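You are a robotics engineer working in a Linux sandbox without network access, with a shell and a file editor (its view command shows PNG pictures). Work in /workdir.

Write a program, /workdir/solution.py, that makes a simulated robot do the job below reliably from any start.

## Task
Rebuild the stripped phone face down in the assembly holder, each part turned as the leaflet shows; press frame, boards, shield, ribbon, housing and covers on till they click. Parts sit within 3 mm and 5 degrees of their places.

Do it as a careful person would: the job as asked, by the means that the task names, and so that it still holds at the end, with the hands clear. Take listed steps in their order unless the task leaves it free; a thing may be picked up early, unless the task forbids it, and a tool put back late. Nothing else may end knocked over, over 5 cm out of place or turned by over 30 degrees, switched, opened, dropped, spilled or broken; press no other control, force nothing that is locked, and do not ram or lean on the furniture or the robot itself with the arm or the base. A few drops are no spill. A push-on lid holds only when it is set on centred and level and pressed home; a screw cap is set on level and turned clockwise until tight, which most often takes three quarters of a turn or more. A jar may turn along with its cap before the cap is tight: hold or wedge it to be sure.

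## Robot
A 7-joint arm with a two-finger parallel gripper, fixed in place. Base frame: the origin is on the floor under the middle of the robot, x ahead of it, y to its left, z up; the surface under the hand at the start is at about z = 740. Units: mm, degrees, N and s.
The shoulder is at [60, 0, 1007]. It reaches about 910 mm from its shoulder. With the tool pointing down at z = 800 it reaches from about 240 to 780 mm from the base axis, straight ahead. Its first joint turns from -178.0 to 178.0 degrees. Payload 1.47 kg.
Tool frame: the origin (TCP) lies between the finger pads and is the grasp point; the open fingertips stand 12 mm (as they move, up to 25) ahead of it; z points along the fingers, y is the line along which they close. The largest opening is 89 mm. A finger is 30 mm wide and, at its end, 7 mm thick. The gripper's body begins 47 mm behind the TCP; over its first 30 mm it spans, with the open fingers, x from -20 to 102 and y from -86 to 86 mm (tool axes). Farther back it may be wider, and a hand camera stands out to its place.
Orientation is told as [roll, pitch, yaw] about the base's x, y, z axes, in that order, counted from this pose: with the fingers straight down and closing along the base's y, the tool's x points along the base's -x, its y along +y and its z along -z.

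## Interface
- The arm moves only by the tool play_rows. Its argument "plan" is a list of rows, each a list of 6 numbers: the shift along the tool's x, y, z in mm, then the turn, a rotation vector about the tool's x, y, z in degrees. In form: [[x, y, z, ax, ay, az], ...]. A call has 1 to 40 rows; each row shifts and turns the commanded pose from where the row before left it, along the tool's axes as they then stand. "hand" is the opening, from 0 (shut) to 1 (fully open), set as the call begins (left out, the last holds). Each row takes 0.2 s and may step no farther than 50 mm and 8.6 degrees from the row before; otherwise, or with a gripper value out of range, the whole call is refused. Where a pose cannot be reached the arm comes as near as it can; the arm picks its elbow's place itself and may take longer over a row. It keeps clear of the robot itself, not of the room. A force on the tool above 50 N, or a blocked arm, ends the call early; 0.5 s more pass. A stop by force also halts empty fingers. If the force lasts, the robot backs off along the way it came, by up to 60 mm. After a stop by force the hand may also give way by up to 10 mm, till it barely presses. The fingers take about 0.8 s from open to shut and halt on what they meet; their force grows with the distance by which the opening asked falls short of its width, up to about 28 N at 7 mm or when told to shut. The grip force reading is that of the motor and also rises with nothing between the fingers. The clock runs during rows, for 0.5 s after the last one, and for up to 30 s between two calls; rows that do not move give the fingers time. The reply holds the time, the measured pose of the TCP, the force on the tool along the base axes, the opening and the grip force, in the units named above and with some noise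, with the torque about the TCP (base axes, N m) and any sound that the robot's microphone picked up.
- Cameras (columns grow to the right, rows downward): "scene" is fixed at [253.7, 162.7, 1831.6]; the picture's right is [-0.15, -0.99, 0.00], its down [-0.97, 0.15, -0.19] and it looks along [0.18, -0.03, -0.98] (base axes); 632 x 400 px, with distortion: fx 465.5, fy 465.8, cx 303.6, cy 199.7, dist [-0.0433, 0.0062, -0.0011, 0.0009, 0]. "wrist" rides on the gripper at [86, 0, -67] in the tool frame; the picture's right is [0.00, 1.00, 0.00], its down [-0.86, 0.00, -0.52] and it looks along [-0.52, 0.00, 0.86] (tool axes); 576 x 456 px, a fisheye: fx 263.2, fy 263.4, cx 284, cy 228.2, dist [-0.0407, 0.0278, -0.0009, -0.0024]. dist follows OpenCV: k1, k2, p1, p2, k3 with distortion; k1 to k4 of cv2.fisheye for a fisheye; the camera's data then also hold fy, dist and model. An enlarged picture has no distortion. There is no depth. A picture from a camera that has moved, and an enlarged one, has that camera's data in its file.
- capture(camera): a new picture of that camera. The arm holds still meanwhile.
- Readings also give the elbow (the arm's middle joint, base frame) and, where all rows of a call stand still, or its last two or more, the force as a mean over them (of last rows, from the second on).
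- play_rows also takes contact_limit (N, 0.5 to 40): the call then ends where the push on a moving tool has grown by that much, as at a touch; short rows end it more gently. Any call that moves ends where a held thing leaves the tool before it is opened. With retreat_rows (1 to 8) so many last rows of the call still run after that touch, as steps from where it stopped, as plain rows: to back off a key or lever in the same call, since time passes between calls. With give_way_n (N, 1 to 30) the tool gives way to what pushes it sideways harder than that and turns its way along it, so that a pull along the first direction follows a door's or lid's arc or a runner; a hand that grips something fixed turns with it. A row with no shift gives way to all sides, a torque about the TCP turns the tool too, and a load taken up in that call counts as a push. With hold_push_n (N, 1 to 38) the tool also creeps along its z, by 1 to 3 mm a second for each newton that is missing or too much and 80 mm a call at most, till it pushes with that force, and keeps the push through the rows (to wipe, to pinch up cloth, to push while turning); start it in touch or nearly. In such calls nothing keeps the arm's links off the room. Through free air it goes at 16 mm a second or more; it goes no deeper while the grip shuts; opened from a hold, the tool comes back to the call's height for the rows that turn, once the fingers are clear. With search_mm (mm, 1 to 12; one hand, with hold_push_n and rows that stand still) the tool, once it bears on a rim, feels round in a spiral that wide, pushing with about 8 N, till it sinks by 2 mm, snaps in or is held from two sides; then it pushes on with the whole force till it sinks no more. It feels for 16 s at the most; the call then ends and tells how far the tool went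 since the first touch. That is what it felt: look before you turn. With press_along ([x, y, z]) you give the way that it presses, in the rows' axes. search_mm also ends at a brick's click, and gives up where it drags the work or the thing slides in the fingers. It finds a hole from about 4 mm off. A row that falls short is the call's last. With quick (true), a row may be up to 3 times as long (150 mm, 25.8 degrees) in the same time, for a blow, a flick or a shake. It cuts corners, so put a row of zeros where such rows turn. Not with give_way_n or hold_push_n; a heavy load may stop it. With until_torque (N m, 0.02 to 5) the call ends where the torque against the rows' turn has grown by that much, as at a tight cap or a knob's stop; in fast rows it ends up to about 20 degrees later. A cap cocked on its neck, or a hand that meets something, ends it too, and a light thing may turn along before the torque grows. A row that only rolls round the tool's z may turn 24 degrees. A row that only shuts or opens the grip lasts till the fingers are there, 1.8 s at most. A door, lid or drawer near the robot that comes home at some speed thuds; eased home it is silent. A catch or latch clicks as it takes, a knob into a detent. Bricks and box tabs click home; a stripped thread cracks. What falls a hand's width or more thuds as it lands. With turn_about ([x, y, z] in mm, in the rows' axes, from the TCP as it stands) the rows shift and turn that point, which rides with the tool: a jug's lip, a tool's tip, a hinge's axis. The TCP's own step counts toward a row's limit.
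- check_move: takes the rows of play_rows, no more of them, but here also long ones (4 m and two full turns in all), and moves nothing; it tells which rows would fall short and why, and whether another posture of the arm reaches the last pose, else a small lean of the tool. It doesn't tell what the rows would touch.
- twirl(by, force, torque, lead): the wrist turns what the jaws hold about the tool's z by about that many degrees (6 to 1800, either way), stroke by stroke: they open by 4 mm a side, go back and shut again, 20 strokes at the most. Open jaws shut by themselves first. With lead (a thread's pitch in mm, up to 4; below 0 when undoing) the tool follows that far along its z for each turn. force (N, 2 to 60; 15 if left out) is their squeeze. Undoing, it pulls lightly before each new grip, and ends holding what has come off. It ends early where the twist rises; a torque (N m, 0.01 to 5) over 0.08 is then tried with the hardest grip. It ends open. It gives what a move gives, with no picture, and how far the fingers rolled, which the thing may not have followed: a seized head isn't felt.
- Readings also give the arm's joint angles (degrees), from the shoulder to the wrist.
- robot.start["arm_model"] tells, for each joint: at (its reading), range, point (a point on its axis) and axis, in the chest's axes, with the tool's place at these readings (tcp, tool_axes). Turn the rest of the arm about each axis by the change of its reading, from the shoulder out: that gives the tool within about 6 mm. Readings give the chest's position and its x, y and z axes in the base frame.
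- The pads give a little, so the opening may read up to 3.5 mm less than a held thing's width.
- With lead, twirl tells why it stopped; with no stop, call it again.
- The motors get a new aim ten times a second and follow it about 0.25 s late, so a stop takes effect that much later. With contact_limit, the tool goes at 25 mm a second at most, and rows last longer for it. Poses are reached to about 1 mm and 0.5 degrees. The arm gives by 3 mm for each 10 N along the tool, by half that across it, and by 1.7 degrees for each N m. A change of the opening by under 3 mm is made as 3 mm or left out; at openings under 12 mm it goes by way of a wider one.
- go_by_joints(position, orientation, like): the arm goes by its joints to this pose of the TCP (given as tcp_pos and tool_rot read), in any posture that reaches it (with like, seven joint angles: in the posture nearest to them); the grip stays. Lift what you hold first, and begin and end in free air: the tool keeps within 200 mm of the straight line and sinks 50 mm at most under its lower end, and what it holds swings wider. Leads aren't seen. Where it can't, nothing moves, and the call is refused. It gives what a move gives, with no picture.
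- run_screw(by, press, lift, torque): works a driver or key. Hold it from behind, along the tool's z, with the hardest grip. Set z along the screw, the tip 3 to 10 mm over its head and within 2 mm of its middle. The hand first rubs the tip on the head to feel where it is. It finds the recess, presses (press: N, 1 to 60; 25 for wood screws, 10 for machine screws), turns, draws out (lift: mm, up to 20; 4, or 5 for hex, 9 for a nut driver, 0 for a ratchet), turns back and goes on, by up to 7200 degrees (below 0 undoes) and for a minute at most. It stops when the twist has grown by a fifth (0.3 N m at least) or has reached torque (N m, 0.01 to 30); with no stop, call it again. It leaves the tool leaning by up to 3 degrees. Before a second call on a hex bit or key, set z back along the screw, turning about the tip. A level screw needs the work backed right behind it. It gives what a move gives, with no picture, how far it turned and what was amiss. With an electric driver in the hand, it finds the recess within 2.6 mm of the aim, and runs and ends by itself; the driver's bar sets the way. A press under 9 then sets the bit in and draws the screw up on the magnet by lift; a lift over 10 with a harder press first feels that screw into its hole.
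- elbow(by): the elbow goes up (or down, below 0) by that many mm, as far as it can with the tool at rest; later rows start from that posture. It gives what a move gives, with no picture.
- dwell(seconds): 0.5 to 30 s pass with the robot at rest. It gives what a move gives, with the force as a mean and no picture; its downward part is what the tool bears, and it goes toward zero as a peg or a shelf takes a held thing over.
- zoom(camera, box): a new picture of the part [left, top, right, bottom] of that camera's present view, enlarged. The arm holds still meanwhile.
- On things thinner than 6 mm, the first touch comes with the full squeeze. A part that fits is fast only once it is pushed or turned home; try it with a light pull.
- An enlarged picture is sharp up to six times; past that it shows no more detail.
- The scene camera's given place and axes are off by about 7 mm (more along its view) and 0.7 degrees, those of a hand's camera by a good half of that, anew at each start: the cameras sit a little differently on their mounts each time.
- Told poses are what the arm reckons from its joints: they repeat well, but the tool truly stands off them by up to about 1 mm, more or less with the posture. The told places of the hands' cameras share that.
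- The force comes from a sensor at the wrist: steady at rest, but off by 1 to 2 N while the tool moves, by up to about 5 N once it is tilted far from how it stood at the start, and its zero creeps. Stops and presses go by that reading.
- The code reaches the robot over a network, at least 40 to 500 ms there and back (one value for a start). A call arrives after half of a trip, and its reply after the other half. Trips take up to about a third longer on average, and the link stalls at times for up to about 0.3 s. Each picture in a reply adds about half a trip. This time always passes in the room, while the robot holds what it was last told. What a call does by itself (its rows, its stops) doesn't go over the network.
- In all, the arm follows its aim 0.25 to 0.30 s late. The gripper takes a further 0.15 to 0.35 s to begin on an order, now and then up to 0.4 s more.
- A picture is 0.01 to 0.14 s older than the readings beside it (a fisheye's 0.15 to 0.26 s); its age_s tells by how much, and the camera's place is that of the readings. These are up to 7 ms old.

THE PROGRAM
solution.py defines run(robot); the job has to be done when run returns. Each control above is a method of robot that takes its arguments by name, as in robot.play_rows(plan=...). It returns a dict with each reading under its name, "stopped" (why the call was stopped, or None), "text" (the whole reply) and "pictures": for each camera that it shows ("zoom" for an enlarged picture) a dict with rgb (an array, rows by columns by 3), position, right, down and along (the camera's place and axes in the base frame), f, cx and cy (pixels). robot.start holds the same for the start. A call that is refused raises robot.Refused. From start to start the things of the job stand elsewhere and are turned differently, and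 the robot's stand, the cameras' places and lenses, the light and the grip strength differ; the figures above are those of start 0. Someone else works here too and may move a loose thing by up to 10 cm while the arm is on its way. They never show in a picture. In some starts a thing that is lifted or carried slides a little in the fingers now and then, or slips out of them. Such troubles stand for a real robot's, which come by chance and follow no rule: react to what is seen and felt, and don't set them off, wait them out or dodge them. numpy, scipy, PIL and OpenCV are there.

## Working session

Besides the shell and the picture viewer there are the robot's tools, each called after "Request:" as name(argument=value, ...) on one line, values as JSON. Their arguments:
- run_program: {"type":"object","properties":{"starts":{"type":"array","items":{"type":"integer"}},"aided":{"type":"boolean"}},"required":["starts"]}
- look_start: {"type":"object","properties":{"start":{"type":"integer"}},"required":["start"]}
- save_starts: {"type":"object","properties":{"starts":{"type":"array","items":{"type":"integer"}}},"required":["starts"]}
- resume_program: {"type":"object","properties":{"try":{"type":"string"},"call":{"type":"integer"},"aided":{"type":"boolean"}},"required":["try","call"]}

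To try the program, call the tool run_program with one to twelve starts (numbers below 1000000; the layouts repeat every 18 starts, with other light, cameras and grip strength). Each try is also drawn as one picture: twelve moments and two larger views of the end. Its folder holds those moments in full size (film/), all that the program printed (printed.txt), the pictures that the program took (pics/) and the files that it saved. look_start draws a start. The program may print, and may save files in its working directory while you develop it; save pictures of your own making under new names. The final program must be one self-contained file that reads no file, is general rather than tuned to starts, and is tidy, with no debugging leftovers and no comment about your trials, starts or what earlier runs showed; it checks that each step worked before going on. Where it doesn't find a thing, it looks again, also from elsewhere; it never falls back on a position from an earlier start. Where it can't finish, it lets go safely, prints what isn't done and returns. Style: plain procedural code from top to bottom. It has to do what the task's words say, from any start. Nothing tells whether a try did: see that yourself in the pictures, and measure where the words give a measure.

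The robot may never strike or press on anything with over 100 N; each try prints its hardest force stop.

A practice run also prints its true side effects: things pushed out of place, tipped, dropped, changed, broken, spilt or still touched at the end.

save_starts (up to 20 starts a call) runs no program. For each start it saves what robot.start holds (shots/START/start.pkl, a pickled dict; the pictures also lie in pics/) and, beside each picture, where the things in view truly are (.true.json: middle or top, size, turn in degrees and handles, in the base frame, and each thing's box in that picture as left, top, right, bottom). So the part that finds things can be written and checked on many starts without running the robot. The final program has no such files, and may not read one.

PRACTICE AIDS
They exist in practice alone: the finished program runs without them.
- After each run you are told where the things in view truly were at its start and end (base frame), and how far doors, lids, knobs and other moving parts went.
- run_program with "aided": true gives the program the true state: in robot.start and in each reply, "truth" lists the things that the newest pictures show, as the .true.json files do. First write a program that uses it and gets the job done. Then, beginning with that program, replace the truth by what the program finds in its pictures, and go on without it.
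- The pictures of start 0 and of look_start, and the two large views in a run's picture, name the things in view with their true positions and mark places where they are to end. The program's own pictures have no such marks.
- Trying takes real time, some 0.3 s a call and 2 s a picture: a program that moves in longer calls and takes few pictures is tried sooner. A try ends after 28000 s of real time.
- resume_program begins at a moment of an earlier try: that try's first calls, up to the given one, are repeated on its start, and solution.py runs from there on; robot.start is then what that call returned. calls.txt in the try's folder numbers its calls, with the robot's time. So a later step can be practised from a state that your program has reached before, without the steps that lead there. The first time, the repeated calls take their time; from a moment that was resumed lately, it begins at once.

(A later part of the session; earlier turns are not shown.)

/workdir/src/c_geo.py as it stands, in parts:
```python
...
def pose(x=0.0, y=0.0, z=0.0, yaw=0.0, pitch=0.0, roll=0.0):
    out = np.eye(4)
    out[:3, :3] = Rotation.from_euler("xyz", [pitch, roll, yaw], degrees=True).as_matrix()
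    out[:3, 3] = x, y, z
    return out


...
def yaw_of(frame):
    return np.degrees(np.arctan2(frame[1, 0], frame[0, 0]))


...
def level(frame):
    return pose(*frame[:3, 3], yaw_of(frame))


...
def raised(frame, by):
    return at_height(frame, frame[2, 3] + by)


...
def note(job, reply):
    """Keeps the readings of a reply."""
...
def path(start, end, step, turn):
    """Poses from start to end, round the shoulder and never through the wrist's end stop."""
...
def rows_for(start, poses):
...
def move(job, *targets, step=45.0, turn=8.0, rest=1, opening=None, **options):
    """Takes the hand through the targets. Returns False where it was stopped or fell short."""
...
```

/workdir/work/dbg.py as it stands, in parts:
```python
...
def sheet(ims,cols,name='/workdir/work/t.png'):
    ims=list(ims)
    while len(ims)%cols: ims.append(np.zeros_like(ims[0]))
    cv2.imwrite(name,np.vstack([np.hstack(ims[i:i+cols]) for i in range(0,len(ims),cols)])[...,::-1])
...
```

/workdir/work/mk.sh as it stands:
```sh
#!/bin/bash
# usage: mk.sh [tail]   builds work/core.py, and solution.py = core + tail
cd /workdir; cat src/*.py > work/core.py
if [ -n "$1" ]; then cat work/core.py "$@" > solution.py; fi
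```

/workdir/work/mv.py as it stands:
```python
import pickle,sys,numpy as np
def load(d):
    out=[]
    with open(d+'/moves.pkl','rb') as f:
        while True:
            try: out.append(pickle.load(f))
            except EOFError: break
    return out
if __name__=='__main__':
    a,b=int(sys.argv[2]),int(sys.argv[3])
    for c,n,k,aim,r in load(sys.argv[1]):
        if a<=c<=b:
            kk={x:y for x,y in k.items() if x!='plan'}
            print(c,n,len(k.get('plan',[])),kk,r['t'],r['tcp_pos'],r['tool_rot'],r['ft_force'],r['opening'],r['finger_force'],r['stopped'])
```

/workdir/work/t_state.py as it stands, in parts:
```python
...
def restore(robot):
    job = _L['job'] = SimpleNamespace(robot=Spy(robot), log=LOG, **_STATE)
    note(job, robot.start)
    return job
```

```bash
cd /workdir; cat runs/014_start0/log.txt | cut -c1-220; python3 work/mv.py runs/014_start0 28 70 | cut -c1-200
```

```text
   2    65 spot screen 0.62 (428.70 360.00 756.00 | -91.60 | 0.0 0.0)
   4    70 spot screen 0.61 (429.32 359.20 756.00 | -91.56 | 0.0 0.0)
   4    70 sight screen 0.89 (427.68 359.31 754.65 | -91.61 | 0.1 0.1) #1
   6    75 settle [-0.82 -0.39 -0.88] 0.09
   7    76 settle [ 0.38 -0.19 -0.38] 0.09
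   8    78 settle [-0.32  0.11  0.42] 0.09
   9    80 settle [-0.32  0.11 -0.58] 0.09
  10    81 settle [ 0.88 -0.09  0.52] 0.09
  11    83 settle [-0.22  0.01  0.22] 0.09
  12    85 gripped 66.10 28.20 [0.0, -0.2, 1.0] (0.00 0.00 -16.45 | 0.00 | 0.0 0.0)
  13    85 held screen 0.42 0.99 (-1.06 0.11 -16.24 | -0.19 | 0.2 0.0) #2
  16    92 held screen 0.40 0.95 (-1.31 0.11 -16.27 | -0.18 | 0.2 -0.0) #3
  17    92 base assembly holder 0.89 (-0.05 -0.06 -0.19 | -0.00 | -0.1 -0.1) #4
  19    96 settle [ 0.05 -0.54  0.08] 0.28
  20    98 settle [ 0.35  0.56 -0.02] 0.28
  21   100 settle [-0.35 -0.54 -0.32] 0.28
  22   101 settle [-0.05 -0.34 -0.32] 0.28
  23   103 settle [0.15 0.76 0.58] 0.28
  24   105 settle [ 0.35 -0.54 -0.72] 0.28
  25   108 down stopped in row 12: the force on the tool changed by as much as was asked; the commanded pose now lies on the row's line, as far along as the tool got (-0.34 0.05 0.62 | -0.28 | 0.2 0.2) [0.0, -0.5, 0.6]
  26   108 held screen 0.38 0.92 (-1.13 0.23 -16.19 | -0.16 | 0.2 -0.1) #5
  30   117 spot screen 0.58 (496.92 76.55 759.60 | -90.22 | 0.0 0.0)
  32   122 spot screen 0.57 (496.92 76.55 759.60 | -90.22 | 0.0 0.0)
  32   122 sight screen 0.86 (496.86 76.67 759.88 | -90.08 | 0.3 0.1) #6
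  32   122 placed screen (-0.25 -0.06 0.28 | -0.09 | 0.1 0.1)
  32   122 SNAP screen
  34   127 spot frame 0.38 (430.03 458.64 756.00 | -91.59 | 0.0 0.0)
  36   132 spot frame 0.38 (430.24 459.74 756.00 | -91.64 | 0.0 0.0)
  36   132 sight frame 0.81 (430.53 459.33 757.52 | -91.64 | 0.1 0.2) #7
  38   137 settle [1.   0.53 0.09] -0.34
  39   139 settle [-0.4  -0.37  0.99] -0.34
  40   140 settle [ 1.   -0.27 -0.81] -0.34
  41   142 settle [-0.3  -0.17  0.29] -0.34
  42   144 settle [-0.1   0.33  0.29] -0.34
  43   146 settle [-0.4   0.43 -0.31] -0.34
  44   148 gripped 54.20 1.20 [0.4, -1.2, 4.8] (-1.31 0.00 -20.48 | 0.00 | 0.0 0.0)
  44   148 Traceback (most recent call last):
  File "solution.py", line 1036, in run
    mount(job, stage); snapshot(job, stage.part.name)
    ~~~~~^^^^^^^^^^^^
  File "solution.py", line 967, in mount
    raise Trouble("lost " + name)
<run_path>.Trouble: lost frame

28 play_rows 6 {} 113.1 [496.6, 75.2, 794.6] [-0.2, 0.2, 179.9] [0.1, -0.5, 0.0] 70.0 0.0 None
29 play_rows 16 {'hand': 1.0} 117.1 [496.7, 76.6, 825.6] [0.1, -0.1, -109.6] [0.0, -0.8, 0.2] 88.9 0.1 None
31 play_rows 16 {'hand': 1.0} 121.9 [497.2, 76.6, 809.5] [-0.1, -0.1, -179.7] [0.2, -0.3, 0.3] 88.9 0.1 None
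33 play_rows 17 {'hand': 1.0} 127.3 [429.4, 460.1, 820.4] [-0.1, -0.1, -110.6] [0.4, -0.4, 0.3] 88.9 0.1 None
35 play_rows 16 {'hand': 1.0} 132.2 [429.1, 458.4, 805.4] [0.2, -0.1, 179.2] [0.1, -0.6, 0.2] 88.9 0.0 None
37 play_rows 6 {'hand': 0.8202247191011236} 135.4 [429.3, 457.2, 785.0] [0.1, -0.1, 178.7] [0.1, -0.7, 0.4] 72.8 0.1 None
38 play_rows 4 {} 137.1 [429.5, 457.5, 774.3] [0.1, 0.0, 178.7] [-0.2, -0.3, 0.6] 72.8 0.0 None
39 play_rows 4 {} 138.8 [430.9, 458.4, 773.4] [0.1, 0.0, 178.7] [0.2, -0.6, 0.2] 72.8 0.1 None
40 play_rows 4 {} 140.5 [429.5, 458.3, 775.2] [0.1, 0.0, 178.7] [0.1, -0.4, 0.0] 72.8 0.1 None
41 play_rows 4 {} 142.1 [430.8, 458.2, 774.1] [0.1, 0.0, 178.7] [0.2, -0.6, 0.6] 72.8 0.0 None
42 play_rows 4 {} 143.8 [430.6, 457.7, 774.1] [0.1, 0.0, 178.7] [0.4, -0.4, 0.1] 72.8 0.0 None
43 play_rows 4 {} 145.5 [430.9, 457.6, 774.7] [0.1, 0.0, 178.7] [-0.2, -0.5, 0.1] 72.8 0.1 None
44 play_rows 5 {'hand': 0.6067415730337079} 147.9 [431.6, 457.9, 778.0] [0.2, 0.1, 178.7] [0.4, -1.2, 4.8] 54.2 1.2 None
```

```bash
cd /workdir && cat work/arm.py | head -60; python3 - <<'EOF'
import sys;sys.path.insert(0,'work')
import mv,numpy as np,pickle
from dbg import *
for run in ('013_start0','014_start0'):
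  for c,n,k,aim,r in mv.load('runs/'+run):
    if 35<=c<=44 or 5<=c<=11: print(c,r['tcp_pos'],r['tool_rot'],r['joint angles'],r['elbow'])
print(r['text'])
print(pickle.load(open('shots/0/start.pkl','rb'))['arm_model'])
EOF
```

```text
import numpy as np, pickle
from scipy.spatial.transform import Rotation as Rot
R0 = np.diag([-1.0, 1.0, -1.0])
def rot_of(rpy): return Rot.from_euler('xyz', rpy, degrees=True).as_matrix() @ R0
def make(start):
    m=start['arm_model']
    return dict(at=np.array(m['at']),rng=np.array(m['range']),pt=np.array(m['point'])+start['chest position'],ax=np.array(m['axis'])/np.linalg.norm(m['axis'],axis=1)[:,None],tcp=np.array(m['tcp'])+start['chest position'],R=np.array(m['tool_axes']).T)
def fk(A,q):
    R=np.eye(3);t=np.zeros(3);pts=[];axs=[]
    for i in range(7):
        pts.append(R@A['pt'][i]+t);axs.append(R@A['ax'][i])
        Q=Rot.from_rotvec(A['ax'][i]*np.radians(q[i]-A['at'][i])).as_matrix()
        t=t+R@(A['pt'][i]-Q@A['pt'][i]);R=R@Q
    p=R@A['tcp']+t;pts=np.array(pts);axs=np.array(axs)
    J=np.vstack([np.cross(axs,p-pts).T,axs.T])
    return p,R@A['R'],J,pts
def ik(A,p,R,q0,it=100):
    q=np.array(q0,float)
    for _ in range(it):
        pp,RR,J,_=fk(A,q)
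        e=np.r_[p-pp,300*Rot.from_matrix(R@RR.T).as_rotvec()]
        if np.linalg.norm(e)<0.01:break
        J=J*np.r_[1,1,1,300,300,300][:,None]
        dq=np.degrees(J.T@np.linalg.solve(J@J.T+100*np.eye(6),e));dq*=min(1,10/abs(dq).max())
        q=np.clip(q+dq,A['rng'][:,0],A['rng'][:,1])
    return q,np.linalg.norm(e)
5 [428.3, 359.3, 784.2] [-0.2, -0.1, 178.3] [39.9, 24.0, 4.5, 118.2, -2.6, 37.8, 47.8] [185.0, 109.9, 1253.0]
6 [428.4, 359.6, 772.0] [-0.2, -0.1, 178.3] [40.0, 25.5, 4.4, 118.3, -2.8, 36.2, 47.9] [189.8, 114.2, 1249.1]
7 [428.2, 359.5, 772.2] [-0.2, -0.1, 178.3] [40.0, 25.4, 4.4, 118.4, -2.8, 36.2, 47.9] [189.8, 114.2, 1249.1]
8 [428.2, 359.6, 772.1] [-0.2, -0.1, 178.3] [40.0, 25.5, 4.4, 118.3, -2.8, 36.2, 47.9] [189.8, 114.2, 1249.1]
9 [428.1, 359.4, 772.1] [-0.2, -0.1, 178.3] [40.0, 25.4, 4.4, 118.4, -2.8, 36.1, 47.9] [189.8, 114.2, 1249.1]
10 [428.1, 359.5, 772.0] [-0.2, -0.1, 178.3] [40.0, 25.5, 4.4, 118.4, -2.8, 36.1, 48.0] [189.8, 114.2, 1249.1]
11 [428.1, 359.6, 771.9] [-0.2, -0.1, 178.3] [40.0, 25.5, 4.4, 118.4, -2.9, 36.1, 48.0] [189.8, 114.2, 1249.1]
35 [428.8, 458.6, 784.8] [0.1, -0.2, 178.6] [47.9, 35.7, 3.8, 98.5, -3.0, 46.1, 54.5] [200.0, 161.0, 1214.0]
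36 [429.0, 458.9, 773.9] [0.1, -0.1, 178.6] [48.0, 36.9, 3.7, 98.5, -3.1, 44.9, 54.5] [202.9, 163.9, 1210.2]
37 [429.1, 458.8, 773.9] [0.1, -0.1, 178.6] [48.0, 36.9, 3.7, 98.5, -3.1, 44.9, 54.5] [202.9, 163.9, 1210.2]
38 [429.2, 459.0, 773.7] [0.1, -0.1, 178.6] [48.0, 37.0, 3.7, 98.4, -3.1, 44.9, 54.5] [204.0, 164.2, 1209.8]
39 [429.2, 459.0, 773.9] [0.1, -0.1, 178.6] [48.0, 37.0, 3.7, 98.4, -3.1, 44.9, 54.5] [204.0, 164.2, 1209.8]
40 [429.3, 459.1, 773.8] [0.1, -0.1, 178.6] [47.9, 37.0, 3.7, 98.4, -3.1, 44.9, 54.5] [204.0, 164.2, 1209.8]
41 [429.3, 458.8, 773.0] [0.1, -0.1, 178.6] [47.9, 37.0, 3.7, 98.4, -3.1, 44.8, 54.5] [204.0, 164.1, 1209.0]
42 [429.3, 458.8, 773.3] [0.1, -0.1, 178.6] [48.0, 37.0, 3.7, 98.4, -3.1, 44.9, 54.5] [204.0, 164.1, 1209.0]
44 [429.2, 458.3, 781.1] [0.1, -0.2, 178.6] [47.9, 36.1, 3.8, 98.5, -3.0, 45.7, 54.5] [202.2, 162.2, 1213.0]
5 [428.4, 359.3, 783.8] [-0.1, -0.1, 178.3] [39.9, 24.0, 4.4, 118.2, -2.7, 37.8, 47.8] [186.0, 109.9, 1253.0]
6 [428.5, 359.7, 772.0] [-0.2, -0.1, 178.3] [40.0, 25.5, 4.3, 118.2, -2.9, 36.2, 48.0] [189.8, 115.2, 1249.1]
7 [427.3, 359.5, 771.5] [-0.2, -0.1, 178.3] [40.1, 25.5, 4.4, 118.5, -2.9, 36.1, 48.1] [189.8, 115.2, 1249.1]
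8 [428.0, 359.2, 770.7] [-0.2, -0.1, 178.3] [40.0, 25.6, 4.3, 118.4, -2.9, 36.0, 48.0] [190.9, 114.9, 1249.1]
9 [428.0, 359.2, 771.7] [-0.2, -0.1, 178.3] [40.0, 25.5, 4.4, 118.4, -2.9, 36.1, 48.0] [189.8, 115.0, 1248.9]
10 [426.8, 359.4, 770.6] [-0.2, -0.1, 178.3] [40.1, 25.5, 4.4, 118.6, -2.9, 35.9, 48.1] [189.8, 115.0, 1248.9]
11 [427.9, 359.3, 770.9] [-0.2, 0.0, 178.3] [40.0, 25.6, 4.4, 118.4, -2.9, 36.0, 48.0] [191.0, 115.0, 1248.9]
35 [429.1, 458.4, 805.4] [0.2, -0.1, 179.2] [47.8, 33.7, 4.0, 98.0, -3.0, 48.6, 53.9] [196.1, 154.9, 1222.0]
37 [429.3, 457.2, 785.0] [0.1, -0.1, 178.7] [47.8, 35.6, 3.8, 98.7, -3.1, 46.0, 54.4] [200.0, 160.0, 1215.1]
38 [429.5, 457.5, 774.3] [0.1, 0.0, 178.7] [47.9, 36.7, 3.7, 98.8, -3.2, 44.7, 54.4] [203.1, 162.9, 1211.0]
39 [430.9, 458.4, 773.4] [0.1, 0.0, 178.7] [47.8, 37.0, 3.7, 98.4, -3.2, 44.8, 54.4] [204.0, 164.2, 1209.2]
40 [429.5, 458.3, 775.2] [0.1, 0.0, 178.7] [47.9, 36.7, 3.7, 98.6, -3.2, 44.9, 54.5] [202.9, 163.0, 1211.1]
41 [430.8, 458.2, 774.1] [0.1, 0.0, 178.7] [47.8, 36.9, 3.7, 98.4, -3.2, 44.9, 54.4] [204.0, 164.0, 1210.1]
42 [430.6, 457.7, 774.1] [0.1, 0.0, 178.7] [47.8, 36.9, 3.7, 98.5, -3.2, 44.8, 54.3] [204.0, 164.0, 1210.1]
43 [430.9, 457.6, 774.7] [0.1, 0.0, 178.7] [47.8, 36.8, 3.7, 98.5, -3.2, 44.9, 54.3] [204.1, 163.0, 1210.1]
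44 [431.6, 457.9, 778.0] [0.2, 0.1, 178.7] [47.9, 36.6, 3.6, 98.2, -3.3, 45.4, 54.4] [202.9, 163.2, 1210.8]
t: 147.9
tcp_pos: [431.6, 457.9, 778.0]
tool_rot: [0.2, 0.1, 178.7]
ft_force: [0.4, -1.2, 4.8]
mean force: [0.29, -1.03, 3.7]
wrist_torque: [-0.05, 0.01, 0.0]
opening: 54.2
finger_force: 1.2
joint angles: [47.9, 36.6, 3.6, 98.2, -3.3, 45.4, 54.4]
elbow: [202.9, 163.2, 1210.8]
joints allow a turn about the tool's z of: [150.0, -260.0]
chest position: [-0.2, -0.2, 1006.9]
chest axes: [[1.0, 0.0, 0.0001], [0.0, 1.0, 0.0001], [-0.0001, -0.0001, 1.0]]
{'at': [88.21, -56.34, -67.16, 119.08, -50.14, 90.64, -145.46], 'range': [[-175.0, 175.0], [-116.0, 118.0], [-175.0, 175.0], [-3.0, 181.0], [-175.0, 175.0], [-95.0, 178.0], [-175.0, 175.0]], 'point': [[60.0, 0.0, 0.0], [60.0, 0.0, 0.0], [52.4, -243.8, 162.4], [101.1, -234.0, 179.4], [416.3, -89.1, 233.5], [416.3, -89.1, 233.5], [479.1, -45.9, 136.6]], 'axis': [[0.0, 0.0, 1.0], [-0.9995, 0.0312, 0.0], [-0.026, -0.8319, 0.5543], [-0.372, 0.5227, 0.7671], [0.8235, 0.5671, 0.0129], [-0.5672, 0.8236, -0.0007], [0.0018, 0.0004, -1.0]], 'slides': [False, False, False, False, False, False, False], 'tcp': [479.4, -45.9, -13.2], 'tool_axes': [[-1.0, -0.0003, -0.0018], [-0.0003, 1.0, 0.0003], [0.0018, 0.0004, -1.0]]}
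```

```bash
cd /workdir && cat > work/t_dead.py <<'EOF'
def run(robot):
    job = restore(robot)
    base = level(job.holder) @ pose(0, 0, 90)
    out = {}
    def rec(k): out.setdefault(k, []).append((job.aim.copy(), job.hand.copy(), job.reply['joint angles']))
    def raw(*ts, **kw):
        note(job, job.robot.play_rows(plan=rows_for(job.aim, ts), **kw)); job.aim = ts[-1].copy()
    for ax in range(3):
        move(job, raised(base, 20), base); rec('A%d' % ax)
        for i in list(range(1, 25)) + list(range(23, -1, -1)):
            t = base.copy(); t[ax, 3] += .15 * i
            raw(t); rec('A%d' % ax)
    for ax in range(2):
        for i in range(20):
            t = base.copy(); t[ax, 3] += .15 * i
            move(job, raised(t, 6), t, step=10); rec('B%d' % ax)
    for i in range(25):
        t = base @ pose(yaw=.1 * i)
        raw(t); rec('Y')
    move(job, raised(base, 20), base)
    for i in range(25):
        raw(job.aim); rec('S')
    for i in range(25):
        raw(raised(job.aim, -.5)); rec('D')
    pickle.dump(out, open('dead.pkl', 'wb'))
EOF
work/mk.sh work/t_log.py work/t_state.py work/t_dead.py; python3 -c "import solution"
```

```text
(no output)
```

Request:
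resume_program(try="012_start0", call=35)

```text
start 0: the program ran to its end; ended at 373 s after 263 calls; force stops 0; side effects: none; picture: runs/015_start0/film.png
truly, at the start (base frame, mm): copper backed screen middle [428.0, 358.0, 754.0], turned -92.0 degrees; large camera module middle [623.0, 205.0, 756.0], turned -105.0 degrees; gold camera module middle [611.0, 162.0, 756.0], turned -105.0 degrees; blue selfie camera middle [378.0, 92.0, 743.0], turned 2.0 degrees; red ear speaker middle [571.0, 173.0, 755.0], turned -105.0 degrees; round vibration motor middle [542.0, 227.0, 755.0], turned -105.0 degrees; black loudspeaker middle [502.0, 238.0, 756.0], turned -105.0 degrees; yellow headphone jack middle [530.0, 184.0, 756.0], turned -105.0 degrees; white pouch battery middle [360.0, -98.0, 755.0], turned -71.0 degrees; pocketed middle frame middle [431.0, 458.0, 756.0], turned -92.0 degrees; large teal circuit board middle [487.0, -35.0, 754.0], turned -71.0 degrees; small teal port board middle [440.0, -51.0, 755.0], turned -71.0 degrees; silver shield can middle [490.0, 195.0, 754.0], turned -105.0 degrees; orange ribbon link middle [481.0, -84.0, 753.0], turned -71.0 degrees; black inner housing middle [516.0, -210.0, 752.0], turned -89.0 degrees; steel blue back plate middle [517.0, -310.0, 754.0], turned -89.0 degrees
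truly, at the end (base frame, mm): copper backed screen middle [428.0, 358.0, 754.0], turned -92.0 degrees; large camera module middle [623.0, 205.0, 756.0], turned -105.0 degrees; gold camera module middle [611.0, 162.0, 756.0], turned -105.0 degrees; red ear speaker middle [571.0, 173.0, 755.0], turned -105.0 degrees; round vibration motor middle [542.0, 227.0, 755.0], turned -105.0 degrees; black loudspeaker middle [502.0, 238.0, 756.0], turned -105.0 degrees; yellow headphone jack middle [530.0, 184.0, 756.0], turned -105.0 degrees; white pouch battery middle [360.0, -98.0, 755.0], turned -71.0 degrees; pocketed middle frame middle [431.0, 458.0, 756.0], turned -92.0 degrees; large teal circuit board middle [487.0, -35.0, 754.0], turned -71.0 degrees; small teal port board middle [440.0, -51.0, 755.0], turned -71.0 degrees; silver shield can middle [490.0, 195.0, 754.0], turned -105.0 degrees; orange ribbon link middle [481.0, -84.0, 753.0], turned -71.0 degrees; black inner housing middle [516.0, -210.0, 752.0], turned -89.0 degrees; steel blue back plate middle [517.0, -310.0, 754.0], turned -89.0 degrees; twin lens cover middle [451.0, 229.0, 755.0], turned -105.0 degrees
```

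```bash
cd /workdir; python3 -c "import matplotlib; print(matplotlib.__version__)"; cat > work/plot.py <<'EOF'
import cv2,numpy as np
def panel(series,title,w=420,h=260):
    im=np.full((h,w,3),255,np.uint8)
    al=np.concatenate([np.asarray(s,float) for s,_ in series]);lo,hi=al.min()-.1,al.max()+.1
    step=.5 if hi-lo<8 else 5
    for g in np.arange(np.ceil(lo/step)*step,hi,step):
        y=int(h-10-(g-lo)/(hi-lo)*(h-30));cv2.line(im,(30,y),(w,y),(220,220,220));cv2.putText(im,'%.1f'%g,(0,y+3),0,.33,(0,0,0))
    for s,c in series:
        p=np.c_[np.linspace(35,w-5,len(s)),h-10-(np.asarray(s)-lo)/(hi-lo)*(h-30)].astype(np.int32)
        cv2.polylines(im,[p],False,c,1,cv2.LINE_AA)
        for q in p: cv2.circle(im,tuple(map(int,q)),2,c,-1)
    cv2.putText(im,title,(40,12),0,.45,(0,0,0));return im
EOF
python3 - <<'EOF'
import sys;sys.path.insert(0,'work')
from dbg import *
from plot import panel
o=pickle.load(open('runs/015_start0/dead.pkl','rb'))
ims=[]
for k,v in o.items():
    a=np.array([x[0][:3,3] for x in v]);h=np.array([x[1][:3,3] for x in v]);b=a[0]
    if k=='D': h=h-a+b;a=a*0+b
    ser=[(a[:,i]-b[i],c) for i,c in enumerate([(255,190,190),(190,255,190),(190,190,255)])]+[(h[:,i]-b[i],c) for i,c in enumerate([(255,0,0),(0,160,0),(0,0,255)])]
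    if k=='Y': ser+=[([yaw_of(x[1])-yaw_of(v[0][0]) for x in v],(0,0,0))]
    ims.append(panel(ser,k))
sheet(ims,3)
EOF
```

```text
Traceback (most recent call last):
  File "<string>", line 1, in <module>
    import matplotlib; print(matplotlib.__version__)
    ^^^^^^^^^^^^^^^^^
ModuleNotFoundError: No module named 'matplotlib'
```

View /workdir/work/t.png

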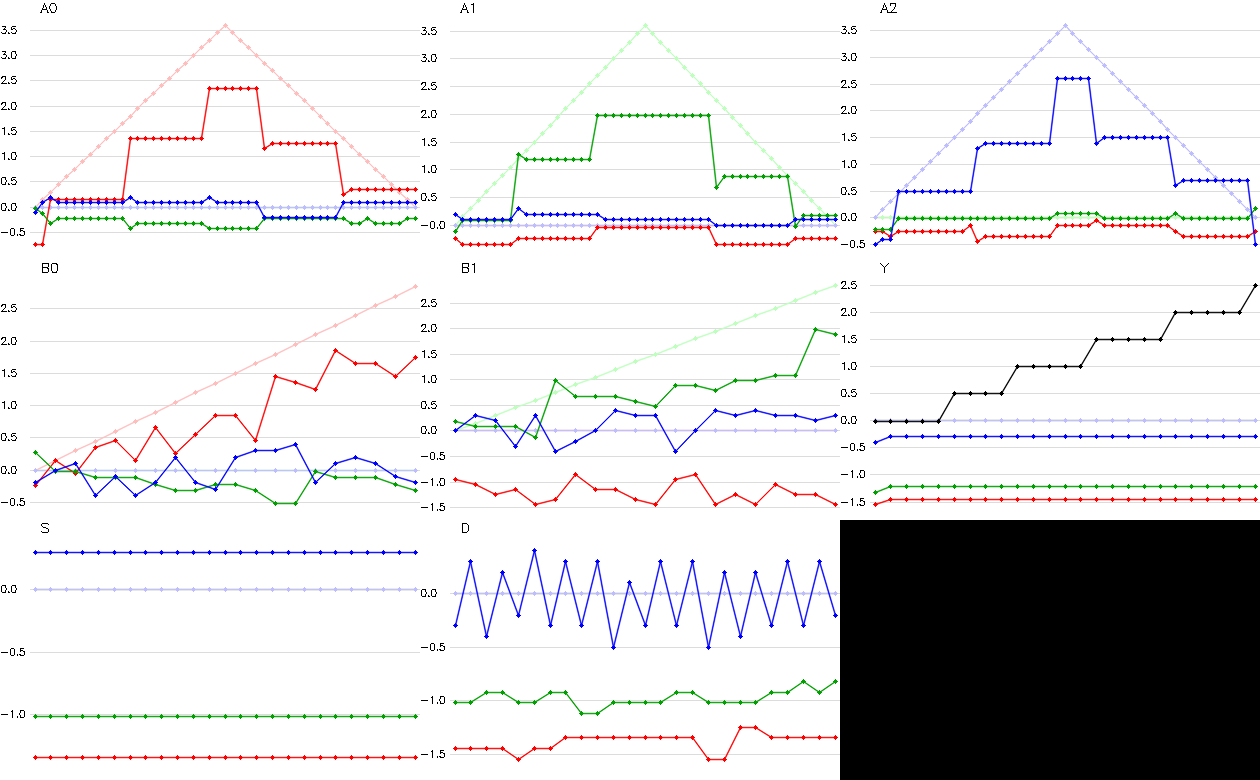

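```bash
cd /workdir && cat > work/t_dead.py <<'EOF'
def run(robot):
    job = restore(robot)
    out = {}
    R = job.robot
    def rec(k, v=0): out.setdefault(k, []).append((v, job.reply['tcp_pos'], job.reply['tool_rot']))
    def rows(p, **kw): note(job, R.play_rows(plan=p, **kw))
    def home(): note(job, R.go_by_joints(position=[497.0, 76.0, 840.0], orientation=[0, 0, 180.0], like=[10, 10, 0, 100, 0, 60, 10]))
    home(); rec('R')
    for r in ([.14, 0, 0, 0, 0, 0], [-.16, 0, 0, 0, 0, 0], [.04, 0, 0, 0, 0, 0], [0, 0, 0, 0, 0, .14], [0, 0, 0, 0, 0, -.16], [0, 0, 0, 0, 0, .04]):
        rows([r] * 40); rec('R')
    rows([[0, 0, -30, 0, 0, 0]]); home(); rec('H')
    rng = np.random.default_rng(0)
    cur = np.zeros(3)
    for i in range(60):
        t = np.round(rng.uniform(-12, 12, 3), 1)
        d = np.round(t - cur, 1); cur = t
        rows([[d[0], -d[1], -d[2] - 5, 0, 0, 0], [0, 0, 0, 0, 0, 0], [0, 0, 2.5, 0, 0, 0], [0, 0, 2.5, 0, 0, 0], [0] * 6]); rec('P', t + [497, 76, 840])
    rows([[0, 0, -30, 0, 0, 0]]); home(); rec('H')
    for ax in (3, 4):
        for i in range(14):
            r = [0] * 6; r[ax] = .1
            rows([r]); rec('T%d' % ax, i + 1)
    pickle.dump(out, open('dead.pkl', 'wb'))
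EOF
work/mk.sh work/t_log.py work/t_state.py work/t_dead.py; python3 -c "import solution"
```

```text
(no output)
```

Request:
resume_program(try="012_start0", call=35)

```text
start 0: the program ran to its end; ended at 264 s after 99 calls; force stops 0; side effects: none; picture: runs/016_start0/film.png
truly, at the start (base frame, mm): copper backed screen middle [428.0, 358.0, 754.0], turned -92.0 degrees; large camera module middle [623.0, 205.0, 756.0], turned -105.0 degrees; gold camera module middle [611.0, 162.0, 756.0], turned -105.0 degrees; blue selfie camera middle [378.0, 92.0, 743.0], turned 2.0 degrees; red ear speaker middle [571.0, 173.0, 755.0], turned -105.0 degrees; round vibration motor middle [542.0, 227.0, 755.0], turned -105.0 degrees; black loudspeaker middle [502.0, 238.0, 756.0], turned -105.0 degrees; yellow headphone jack middle [530.0, 184.0, 756.0], turned -105.0 degrees; white pouch battery middle [360.0, -98.0, 755.0], turned -71.0 degrees; pocketed middle frame middle [431.0, 458.0, 756.0], turned -92.0 degrees; large teal circuit board middle [487.0, -35.0, 754.0], turned -71.0 degrees; small teal port board middle [440.0, -51.0, 755.0], turned -71.0 degrees; silver shield can middle [490.0, 195.0, 754.0], turned -105.0 degrees; orange ribbon link middle [481.0, -84.0, 753.0], turned -71.0 degrees; black inner housing middle [516.0, -210.0, 752.0], turned -89.0 degrees; steel blue back plate middle [517.0, -310.0, 754.0], turned -89.0 degrees
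truly, at the end (base frame, mm): copper backed screen middle [428.0, 358.0, 754.0], turned -92.0 degrees; large camera module middle [623.0, 205.0, 756.0], turned -105.0 degrees; gold camera module middle [611.0, 162.0, 756.0], turned -105.0 degrees; red ear speaker middle [571.0, 173.0, 755.0], turned -105.0 degrees; round vibration motor middle [542.0, 227.0, 755.0], turned -105.0 degrees; black loudspeaker middle [502.0, 238.0, 756.0], turned -105.0 degrees; yellow headphone jack middle [530.0, 184.0, 756.0], turned -105.0 degrees; white pouch battery middle [360.0, -98.0, 755.0], turned -71.0 degrees; pocketed middle frame middle [431.0, 458.0, 756.0], turned -92.0 degrees; large teal circuit board middle [487.0, -35.0, 754.0], turned -71.0 degrees; small teal port board middle [440.0, -51.0, 755.0], turned -71.0 degrees; silver shield can middle [490.0, 195.0, 754.0], turned -105.0 degrees; orange ribbon link middle [481.0, -84.0, 753.0], turned -71.0 degrees; black inner housing middle [516.0, -210.0, 752.0], turned -89.0 degrees; steel blue back plate middle [517.0, -310.0, 754.0], turned -89.0 degrees; twin lens cover middle [451.0, 229.0, 755.0], turned -105.0 degrees
```

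```bash
cd /workdir && python3 - <<'EOF'
import sys;sys.path.insert(0,'work')
from dbg import *
o=pickle.load(open('runs/016_start0/dead.pkl','rb'))
for k in ('R','H','T3','T4'):
    print(k);[print('  ',x) for x in o[k]]
a=np.array([x[0] for x in o['P']]);h=np.array([x[1] for x in o['P']])
for i in range(3):
    f=a[:,i]-np.floor(a[:,i]);e=h[:,i]-np.floor(a[:,i]);k=np.argsort(f)
    print(' '.join('%.1f:%.1f'%(f[j],e[j]) for j in k))
EOF
```

```text
R
   (0, [497.1, 75.7, 840.0], [0.2, 0.0, -180.0])
   (0, [500.9, 75.7, 840.0], [0.2, 0.0, -180.0])
   (0, [492.8, 75.8, 840.2], [0.2, 0.0, -180.0])
   (0, [492.9, 75.8, 840.2], [0.2, 0.0, -180.0])
   (0, [493.0, 75.7, 840.1], [0.2, 0.0, 174.5])
   (0, [493.2, 75.9, 840.2], [0.2, 0.0, -179.4])
   (0, [493.2, 75.9, 840.2], [0.2, 0.0, 179.0])
H
   (0, [496.4, 76.2, 839.7], [0.1, 0.1, 179.9])
   (0, [497.0, 75.7, 840.1], [0.0, -0.1, 179.9])
T3
   (1, [497.1, 75.7, 840.1], [0.0, 0.0, 179.9])
   (2, [497.1, 75.8, 840.1], [0.0, 0.0, 179.9])
   (3, [497.1, 75.8, 840.1], [0.0, 0.0, 179.9])
   (4, [497.1, 75.7, 840.1], [-0.5, 0.1, 179.9])
   (5, [497.1, 75.6, 840.1], [-0.5, 0.1, 179.9])
   (6, [497.1, 75.6, 840.1], [-0.5, 0.0, 179.9])
   (7, [497.1, 75.6, 840.1], [-0.5, 0.0, 179.9])
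   (8, [497.1, 75.6, 840.1], [-0.5, 0.1, 179.9])
   (9, [497.1, 75.5, 840.1], [-1.0, 0.1, 180.0])
   (10, [497.1, 75.5, 840.1], [-1.0, 0.1, 179.9])
   (11, [497.1, 75.5, 840.1], [-1.0, 0.1, 179.9])
   (12, [497.1, 75.5, 840.1], [-1.0, 0.1, 179.9])
   (13, [497.1, 75.5, 840.1], [-1.0, 0.1, 179.9])
   (14, [497.3, 76.7, 840.1], [-1.5, 0.2, 179.9])
T4
   (1, [497.3, 76.6, 840.2], [-1.5, 0.2, 179.9])
   (2, [497.3, 76.6, 840.1], [-1.5, 0.2, 179.9])
   (3, [497.3, 76.6, 840.1], [-1.5, 0.2, 179.9])
   (4, [497.3, 76.6, 840.1], [-1.5, 0.2, 179.9])
   (5, [497.3, 76.6, 840.1], [-1.5, 0.2, 179.9])
   (6, [497.2, 76.7, 840.1], [-1.4, 0.7, 179.9])
   (7, [497.2, 76.7, 840.2], [-1.4, 0.7, 179.9])
   (8, [497.2, 76.7, 840.2], [-1.4, 0.7, 179.9])
   (9, [497.2, 76.7, 840.1], [-1.4, 0.7, 179.9])
   (10, [497.2, 76.6, 840.1], [-1.4, 0.7, 179.9])
   (11, [497.1, 76.7, 840.1], [-1.4, 1.2, 180.0])
   (12, [497.1, 76.7, 840.2], [-1.4, 1.2, 179.9])
   (13, [497.1, 76.7, 840.2], [-1.4, 1.2, 179.9])
   (14, [497.1, 76.7, 840.2], [-1.4, 1.2, 179.9])
0.0:-0.2 0.0:0.4 0.0:0.1 0.0:0.1 0.0:0.0 0.0:0.3 0.1:-0.1 0.1:0.2 0.1:0.4 0.2:0.3 0.2:0.5 0.2:0.5 0.2:0.4 0.2:0.8 0.2:0.4 0.2:0.4 0.3:0.4 0.3:0.7 0.3:0.4 0.3:0.5 0.3:0.3 0.3:0.2 0.3:-0.3 0.4:0.0 0.4:0.5 0.4:0.7 0.4:0.3 0.4:0.5 0.4:0.3 0.4:0.3 0.5:0.5 0.5:0.5 0.5:0.8 0.5:0.5 0.6:0.5 0.6:0.5 0.6:0.6 0.6:1.0 0.6:0.5 0.6:0.6 0.7:0.6 0.7:1.0 0.7:0.5 0.7:0.7 0.7:1.1 0.7:0.7 0.7:0.9 0.7:0.6 0.7:0.2 0.7:0.7 0.8:0.5 0.8:0.8 0.8:0.8 0.8:0.9 0.9:1.2 0.9:1.0 0.9:0.9 0.9:0.9 0.9:1.1 0.9:0.9
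0.0:-0.2 0.0:-0.2 0.0:0.0 0.0:-0.1 0.0:-0.3 0.1:0.0 0.1:-0.1 0.1:0.1 0.1:0.6 0.1:0.1 0.1:-0.2 0.2:0.4 0.2:0.8 0.2:0.4 0.2:0.6 0.2:0.2 0.2:0.2 0.2:0.1 0.3:0.2 0.3:0.2 0.3:0.6 0.3:0.0 0.3:-0.2 0.3:0.6 0.3:0.4 0.4:-0.1 0.4:0.3 0.4:-0.2 0.5:0.7 0.5:0.5 0.5:1.0 0.5:0.5 0.5:0.4 0.5:0.7 0.5:0.8 0.5:0.4 0.5:0.7 0.5:0.7 0.5:0.8 0.6:0.6 0.6:1.0 0.6:0.3 0.6:0.4 0.6:0.6 0.6:0.4 0.6:0.8 0.6:0.5 0.6:0.8 0.6:0.5 0.7:0.7 0.7:0.6 0.7:1.1 0.8:0.8 0.8:1.0 0.8:0.5 0.8:0.7 0.8:1.2 0.9:1.0 0.9:0.5 0.9:0.6
0.0:0.1 0.0:0.2 0.0:-0.3 0.0:-0.2 0.0:-0.5 0.0:0.0 0.0:-0.2 0.0:-0.2 0.0:-0.2 0.0:-0.2 0.0:-0.3 0.1:-0.3 0.1:0.0 0.1:0.3 0.2:0.4 0.2:-0.2 0.2:0.4 0.2:-0.2 0.2:0.2 0.3:-0.2 0.3:0.4 0.3:-0.1 0.3:0.3 0.3:0.3 0.3:0.5 0.3:0.1 0.4:0.2 0.4:0.4 0.4:0.6 0.4:0.6 0.4:1.0 0.4:0.4 0.4:0.0 0.4:0.7 0.4:-0.1 0.5:0.6 0.5:0.2 0.5:-0.1 0.5:0.3 0.6:0.7 0.6:0.4 0.6:0.6 0.6:1.1 0.7:1.3 0.7:1.1 0.7:0.9 0.7:0.5 0.8:1.0 0.8:0.9 0.8:1.2 0.8:0.7 0.9:1.0 0.9:1.5 0.9:1.1 0.9:0.8 0.9:0.7 0.9:1.0 0.9:1.1 0.9:1.1 0.9:0.7
```

```bash
cd /workdir && python3 - <<'EOF'
import sys;sys.path.insert(0,'work')
from dbg import *
o=pickle.load(open('runs/016_start0/dead.pkl','rb'))
a=np.array([x[0] for x in o['P']]);h=np.array([x[1] for x in o['P']])
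ss=np.arange(.4,1.6,.001)
for i in range(3):
    c=[abs(np.exp(2j*np.pi*h[:,i]/s).mean()) for s in ss];k=np.argmax(c);print(i,ss[k],c[k],(h-a)[:,i].mean(),(h-a)[:,i].std())
print((h-a)[:30].T)
print(np.diff(h,axis=0)[:30].T)
print(np.diff(a,axis=0)[:30].T)
print([x[2] for x in o['P']][:20])
EOF
```

```text
0 0.5380000000000001 0.29456568894704066 0.05833333333333428 0.22082547155817236
1 0.42600000000000005 0.27738866187194383 0.006666666666667472 0.261958436058513
2 0.7530000000000003 0.2910360129461011 -0.019999999999995074 0.28740215726400364
[[ 0.2 -0.1 -0.1 -0.1 -0.1  0.6  0.2 -0.2 -0.3  0.   0.   0.4 -0.1  0.4  0.1  0.1  0.4  0.  -0.2  0.1 -0.1  0.1  0.   0.   0.   0.2  0.   0.3  0.1  0.3]
 [ 0.5  0.   0.2  0.   0.   0.4  0.  -0.1  0.   0.  -0.1  0.4  0.1 -0.1 -0.3  0.2  0.  -0.2 -0.2  0.3 -0.1  0.6 -0.2 -0.2  0.1 -0.4 -0.2  0.  -0.3 -0.3]
 [ 0.1  0.6  0.2 -0.4 -0.2 -0.3 -0.2 -0.6 -0.2  0.   0.2  0.6  0.   0.6 -0.2 -0.2 -0.1  0.2  0.2  0.2 -0.4  0.2  0.4 -0.2 -0.5  0.1 -0.4  0.2 -0.1 -0.3]]
[[-15.2  14.2   7.8  -1.8 -15.7   2.6  -4.6  11.7   9.   -7.    1.2  -6.1  -2.6   5.4   7.1 -19.1   3.3   2.2  11.3  -9.6   4.4  -9.2  -2.3   8.1  -0.2  12.4 -10.6  -2.1  12.6  -0.3]
 [ 12.5  -1.8   1.9 -18.8  20.3 -11.    5.9  -6.8   7.3  -7.3   3.8   8.4  -7.8  -5.8  -2.1  14.3   0.8 -17.4   2.4  -1.1   3.1  14.6  -7.5   8.1  -8.5  -3.7   1.9   4.6 -14.8  20.9]
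 [ 21.4  -9.3 -13.5  17.6  -4.6 -12.2  14.4   8.8  -8.1 -12.2   4.6  14.4 -14.1   0.9   5.6   4.  -17.2   9.4  -9.6   0.4  14.5  -7.1  12.9 -10.6  12.5  -6.2   1.3  -2.1   0.2 -16.6]]
[[-14.9  14.2   7.8  -1.8 -16.4   3.   -4.2  11.8   8.7  -7.    0.8  -5.6  -3.1   5.7   7.1 -19.4   3.7   2.4  11.   -9.4   4.2  -9.1  -2.3   8.1  -0.4  12.6 -10.9  -1.9  12.4  -0.1]
 [ 13.   -2.    2.1 -18.8  19.9 -10.6   6.   -6.9   7.3  -7.2   3.3   8.7  -7.6  -5.6  -2.6  14.5   1.  -17.4   1.9  -0.7   2.4  15.4  -7.5   7.8  -8.   -3.9   1.7   4.9 -14.8  20.4]
 [ 20.9  -8.9 -12.9  17.4  -4.5 -12.3  14.8   8.4  -8.3 -12.4   4.2  15.  -14.7   1.7   5.6   3.9 -17.5   9.4  -9.6   1.   13.9  -7.3  13.5 -10.3  11.9  -5.7   0.7  -1.8   0.4 -17.1]]
[[0.1, 0.2, 179.9], [0.0, 0.0, 179.9], [0.0, 0.0, 179.9], [0.0, -0.1, 179.9], [0.0, 0.0, 179.9], [0.0, 0.0, 179.9], [0.0, 0.0, 179.9], [0.0, 0.0, 179.9], [0.0, -0.1, 179.9], [0.0, 0.0, 179.9], [0.0, 0.0, 179.9], [0.0, 0.0, 179.9], [0.0, 0.0, 179.9], [0.0, 0.0, 179.9], [0.0, 0.0, 179.9], [0.0, -0.1, 179.9], [0.0, 0.0, 179.9], [0.0, 0.0, 179.9], [0.0, 0.0, 179.9], [0.0, -0.1, 179.9]]
```

```bash
cd /workdir && cat > work/t_dead.py <<'EOF'
def run(robot):
    job = restore(robot)
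    out = {}
    R = job.robot
    def rec(k, v=0): out.setdefault(k, []).append((v, job.reply['tcp_pos'], job.reply['tool_rot'], job.reply['t']))
    def rows(p, **kw): note(job, R.play_rows(plan=p, **kw))
    def home(): note(job, R.go_by_joints(position=[497.0, 76.0, 840.0], orientation=[0, 0, 180.0], like=[10, 10, 0, 100, 0, 60, 10]))
    home()
    rng = np.random.default_rng(0)
    cur = np.zeros(3)
    for k, kw in (('N', {}), ('Q', dict(quick=True))):
        rec(k, cur + [497, 76, 840])
        for i in range(90):
            t = np.round(rng.uniform(-3, 3, 3), 1)
            d = np.round(t - cur, 1); cur = t
            rows([[d[0], -d[1], -d[2], 0, 0, 0]], **kw); rec(k, t + [497, 76, 840])
    pickle.dump(out, open('dead.pkl', 'wb'))
EOF
work/mk.sh work/t_log.py work/t_state.py work/t_dead.py; python3 -c "import solution"
```

```text
(no output)
```

Request:
resume_program(try="012_start0", call=35)

```text
start 0: the program ran to its end; ended at 258 s after 181 calls; force stops 0; side effects: none; picture: runs/017_start0/film.png
truly, at the start (base frame, mm): copper backed screen middle [428.0, 358.0, 754.0], turned -92.0 degrees; large camera module middle [623.0, 205.0, 756.0], turned -105.0 degrees; gold camera module middle [611.0, 162.0, 756.0], turned -105.0 degrees; blue selfie camera middle [378.0, 92.0, 743.0], turned 2.0 degrees; red ear speaker middle [571.0, 173.0, 755.0], turned -105.0 degrees; round vibration motor middle [542.0, 227.0, 755.0], turned -105.0 degrees; black loudspeaker middle [502.0, 238.0, 756.0], turned -105.0 degrees; yellow headphone jack middle [530.0, 184.0, 756.0], turned -105.0 degrees; white pouch battery middle [360.0, -98.0, 755.0], turned -71.0 degrees; pocketed middle frame middle [431.0, 458.0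, 756.0], turned -92.0 degrees; large teal circuit board middle [487.0, -35.0, 754.0], turned -71.0 degrees; small teal port board middle [440.0, -51.0, 755.0], turned -71.0 degrees; silver shield can middle [490.0, 195.0, 754.0], turned -105.0 degrees; orange ribbon link middle [481.0, -84.0, 753.0], turned -71.0 degrees; black inner housing middle [516.0, -210.0, 752.0], turned -89.0 degrees; steel blue back plate middle [517.0, -310.0, 754.0], turned -89.0 degrees
truly, at the end (base frame, mm): copper backed screen middle [428.0, 358.0, 754.0], turned -92.0 degrees; large camera module middle [623.0, 205.0, 756.0], turned -105.0 degrees; gold camera module middle [611.0, 162.0, 756.0], turned -105.0 degrees; red ear speaker middle [571.0, 173.0, 755.0], turned -105.0 degrees; round vibration motor middle [542.0, 227.0, 755.0], turned -105.0 degrees; black loudspeaker middle [502.0, 238.0, 756.0], turned -105.0 degrees; yellow headphone jack middle [530.0, 184.0, 756.0], turned -105.0 degrees; white pouch battery middle [360.0, -98.0, 755.0], turned -71.0 degrees; pocketed middle frame middle [431.0, 458.0, 756.0], turned -92.0 degrees; large teal circuit board middle [487.0, -35.0, 754.0], turned -71.0 degrees; small teal port board middle [440.0, -51.0, 755.0], turned -71.0 degrees; silver shield can middle [490.0, 195.0, 754.0], turned -105.0 degrees; orange ribbon link middle [481.0, -84.0, 753.0], turned -71.0 degrees; black inner housing middle [516.0, -210.0, 752.0], turned -89.0 degrees; steel blue back plate middle [517.0, -310.0, 754.0], turned -89.0 degrees; twin lens cover middle [451.0, 229.0, 755.0], turned -105.0 degrees
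```

```bash
cd /workdir && python3 - <<'EOF'
import sys;sys.path.insert(0,'work')
from dbg import *
o=pickle.load(open('runs/017_start0/dead.pkl','rb'))
ims=[]
for k in 'NQ':
    a=np.array([x[0] for x in o[k]]);h=np.array([x[1] for x in o[k]]);print(np.diff([x[3] for x in o[k]])[:20],(h-a).std(0))
    want=a[1:]-h[:-1];got=h[1:]-h[:-1]
    im=np.full((620,620,3),255,np.uint8)
    for g in range(7):
        cv2.line(im,(10+100*g,0),(10+100*g,620),(210,)*3);cv2.line(im,(0,610-100*g),(620,610-100*g),(210,)*3)
    cv2.line(im,(10,610),(610,10),(210,)*3)
    for i,c in enumerate([(255,0,0),(0,160,0),(0,0,255)]):
        for w,g in zip(want[:,i],got[:,i]): cv2.circle(im,(int(10+100*abs(w)+2*i),int(610-100*g*np.sign(w))),3,c,-1)
    ims.append(im)
sheet(ims,2)
EOF
```

```text
[1.  1.1 1.1 1.2 1.1 1.1 1.1 1.1 1.  1.1 1.1 1.1 1.2 1.  1.1 1.1 1.1 1.  1.2 1. ] [0.3  0.28 0.3 ]
[1.1 1.1 1.1 1.1 1.  1.1 1.1 1.1 1.1 1.  1.1 1.1 1.1 1.1 1.1 1.1 1.1 1.1 1.1 1. ] [0.29 0.27 0.31]
```

View /workdir/work/t.png

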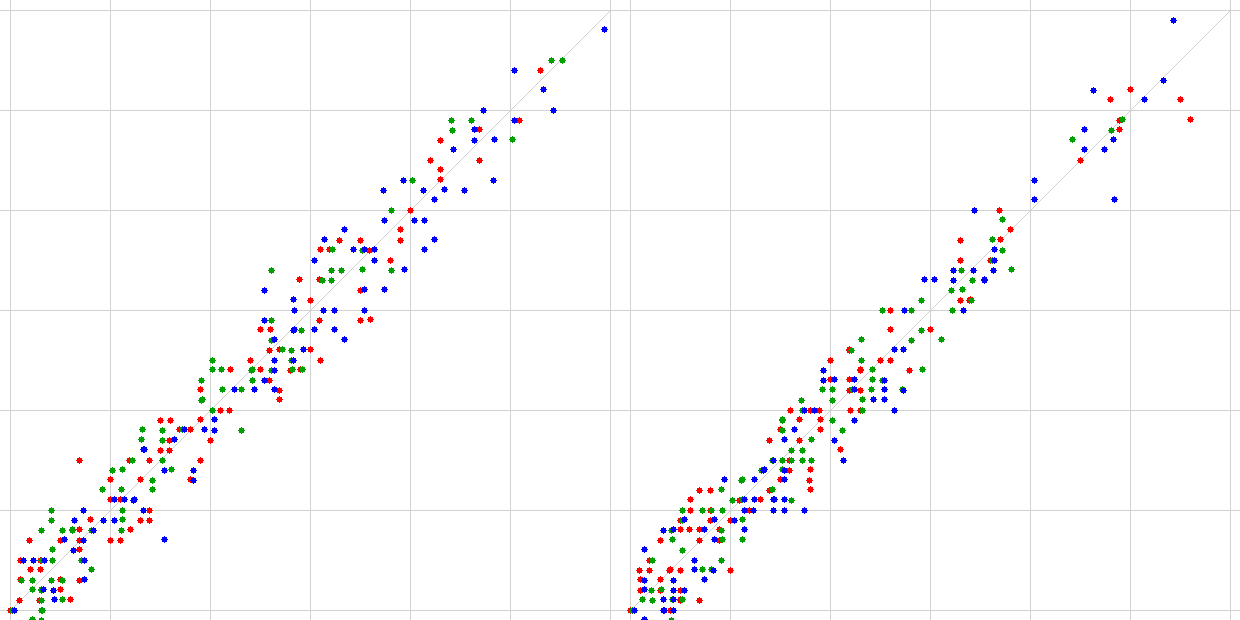

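```bash
cd /workdir && python3 - <<'EOF'
import sys;sys.path.insert(0,'work')
from dbg import *
o=pickle.load(open('runs/017_start0/dead.pkl','rb'))
v=o['N']+o['Q'][1:]
a=np.array([x[0] for x in v])-[497,76,840];h=np.array([x[1] for x in v])-[497,76,840];e=h-a
# 3D coherence search
g=np.arange(-1.6,1.6,.04);K=np.stack(np.meshgrid(g,g,g[g>=-.001]),-1).reshape(-1,3);K=K[np.linalg.norm(K,axis=1)>.4]
c=np.concatenate([abs(np.exp(2j*np.pi*h@k.T).mean(0)) for k in np.array_split(K,40)])
for j in np.argsort(-c)[:12]: print(K[j],c[j].round(2))
for i in range(24): print(a[i],h[i],e[i],v[i][2])
d=np.diff(a,axis=0)
print(np.corrcoef(np.c_[e[1:],e[:-1],d,np.sign(d)].T)[:3])
EOF
```

```text
[-0.76  0.16  0.6 ] 0.24
[-0.36 -1.32  1.36] 0.24
[-0.72  0.16  0.6 ] 0.24
[-0.12 -0.08  0.72] 0.24
[-0.12 -0.12  0.72] 0.24
[ 0.36 -0.6   0.8 ] 0.23
[ 0.32 -0.64  0.8 ] 0.23
[-0.16 -0.12  0.72] 0.23
[-0.72  0.2   0.6 ] 0.23
[-0.32 -1.32  1.36] 0.23
[-0.76  0.2   0.6 ] 0.23
[ 0.36 -0.64  0.8 ] 0.23
[0. 0. 0.] [ 0.1 -0.3  0. ] [ 0.1 -0.3  0. ] [0.2, 0.0, -180.0]
[ 0.8 -1.4 -2.8] [ 0.4 -1.2 -2.5] [-0.4  0.2  0.3] [0.2, 0.0, 180.0]
[-2.9  1.9  2.5] [-3.3  2.1  2.9] [-0.4  0.2  0.4] [0.2, 0.0, -179.9]
[0.6 1.4 0.3] [0.4 1.6 0.5] [-0.2  0.2  0.2] [0.2, 0.0, 180.0]
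[ 2.6  1.9 -3. ] [ 2.8  1.6 -2.7] [ 0.2 -0.3  0.3] [0.2, 0.0, 180.0]
[ 2.1 -2.8  1.4] [ 1.3 -3.3  0.9] [-0.8 -0.5 -0.5] [0.2, 0.0, 180.0]
[-1.9  2.2  0.2] [-2.3  2.2  0.2] [-0.4  0.   0. ] [0.2, 0.0, -179.9]
[-1.2 -0.5 -2.8] [-1.2 -0.4 -2.6] [0.  0.1 0.2] [0.2, 0.0, 180.0]
[-2.3  1.   0.9] [-1.9  0.8  0.4] [ 0.4 -0.2 -0.5] [0.2, 0.0, -180.0]
[ 0.7 -0.7  3. ] [ 0.4 -1.   2.6] [-0.3 -0.3 -0.4] [0.2, -0.1, 180.0]
[2.9 1.1 0.9] [2.8 1.4 0.8] [-0.1  0.3 -0.1] [0.2, 0.0, -180.0]
[ 1.1 -0.7 -2.2] [ 1.  -0.8 -2.7] [-0.1 -0.1 -0.5] [0.2, 0.0, 180.0]
[ 1.3  0.2 -1.1] [ 1.5  0.6 -1. ] [0.2 0.4 0.1] [0.2, 0.0, -180.0]
[-0.1  2.3  2.6] [-0.4  2.4  2.6] [-0.3  0.1  0. ] [0.2, 0.0, -179.9]
[-0.9  0.4 -1.1] [-0.6 -0.1 -0.6] [ 0.3 -0.5  0.5] [0.2, 0.0, 180.0]
[ 0.6 -1.  -0.7] [ 0.2 -1.3 -0.3] [-0.4 -0.3  0.4] [0.2, 0.0, 180.0]
[ 2.3 -1.6  0.7] [ 2.2 -1.5  0.6] [-0.1  0.1 -0.1] [0.2, 0.0, 180.0]
[-2.5  2.   1.7] [-2.6  1.9  1.7] [-0.1 -0.1  0. ] [0.2, 0.0, -179.9]
[-1.6  2.3 -2.6] [-1.3  2.9 -2.5] [0.3 0.6 0.1] [0.2, 0.0, -180.0]
[-1.  -2.1 -0.3] [-0.9 -1.8 -0.3] [0.1 0.3 0. ] [0.2, 0.0, 180.0]
[ 1.8 -1.6 -2.7] [ 1.3 -1.5 -2.5] [-0.5  0.1  0.2] [0.2, 0.0, -180.0]
[-0.6 -1.8 -2.5] [-0.2 -2.3 -2.4] [ 0.4 -0.5  0.1] [0.2, 0.0, -180.0]
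[ 0.5 -1.2  1. ] [ 0.6 -1.1  1.2] [0.1 0.1 0.2] [0.2, 0.0, -180.0]
[-1.8  2.7 -0.8] [-1.9  2.9 -0.7] [-0.1  0.2  0.1] [0.2, 0.0, -180.0]
[[ 1.   -0.02  0.05 -0.08 -0.01  0.03 -0.13 -0.07 -0.19 -0.1  -0.03 -0.16]
 [-0.02  1.   -0.03  0.08 -0.1   0.01  0.02  0.06 -0.2   0.08  0.11 -0.12]
 [ 0.05 -0.03  1.   -0.01  0.02 -0.03  0.08  0.02 -0.13  0.12  0.01 -0.18]]
```

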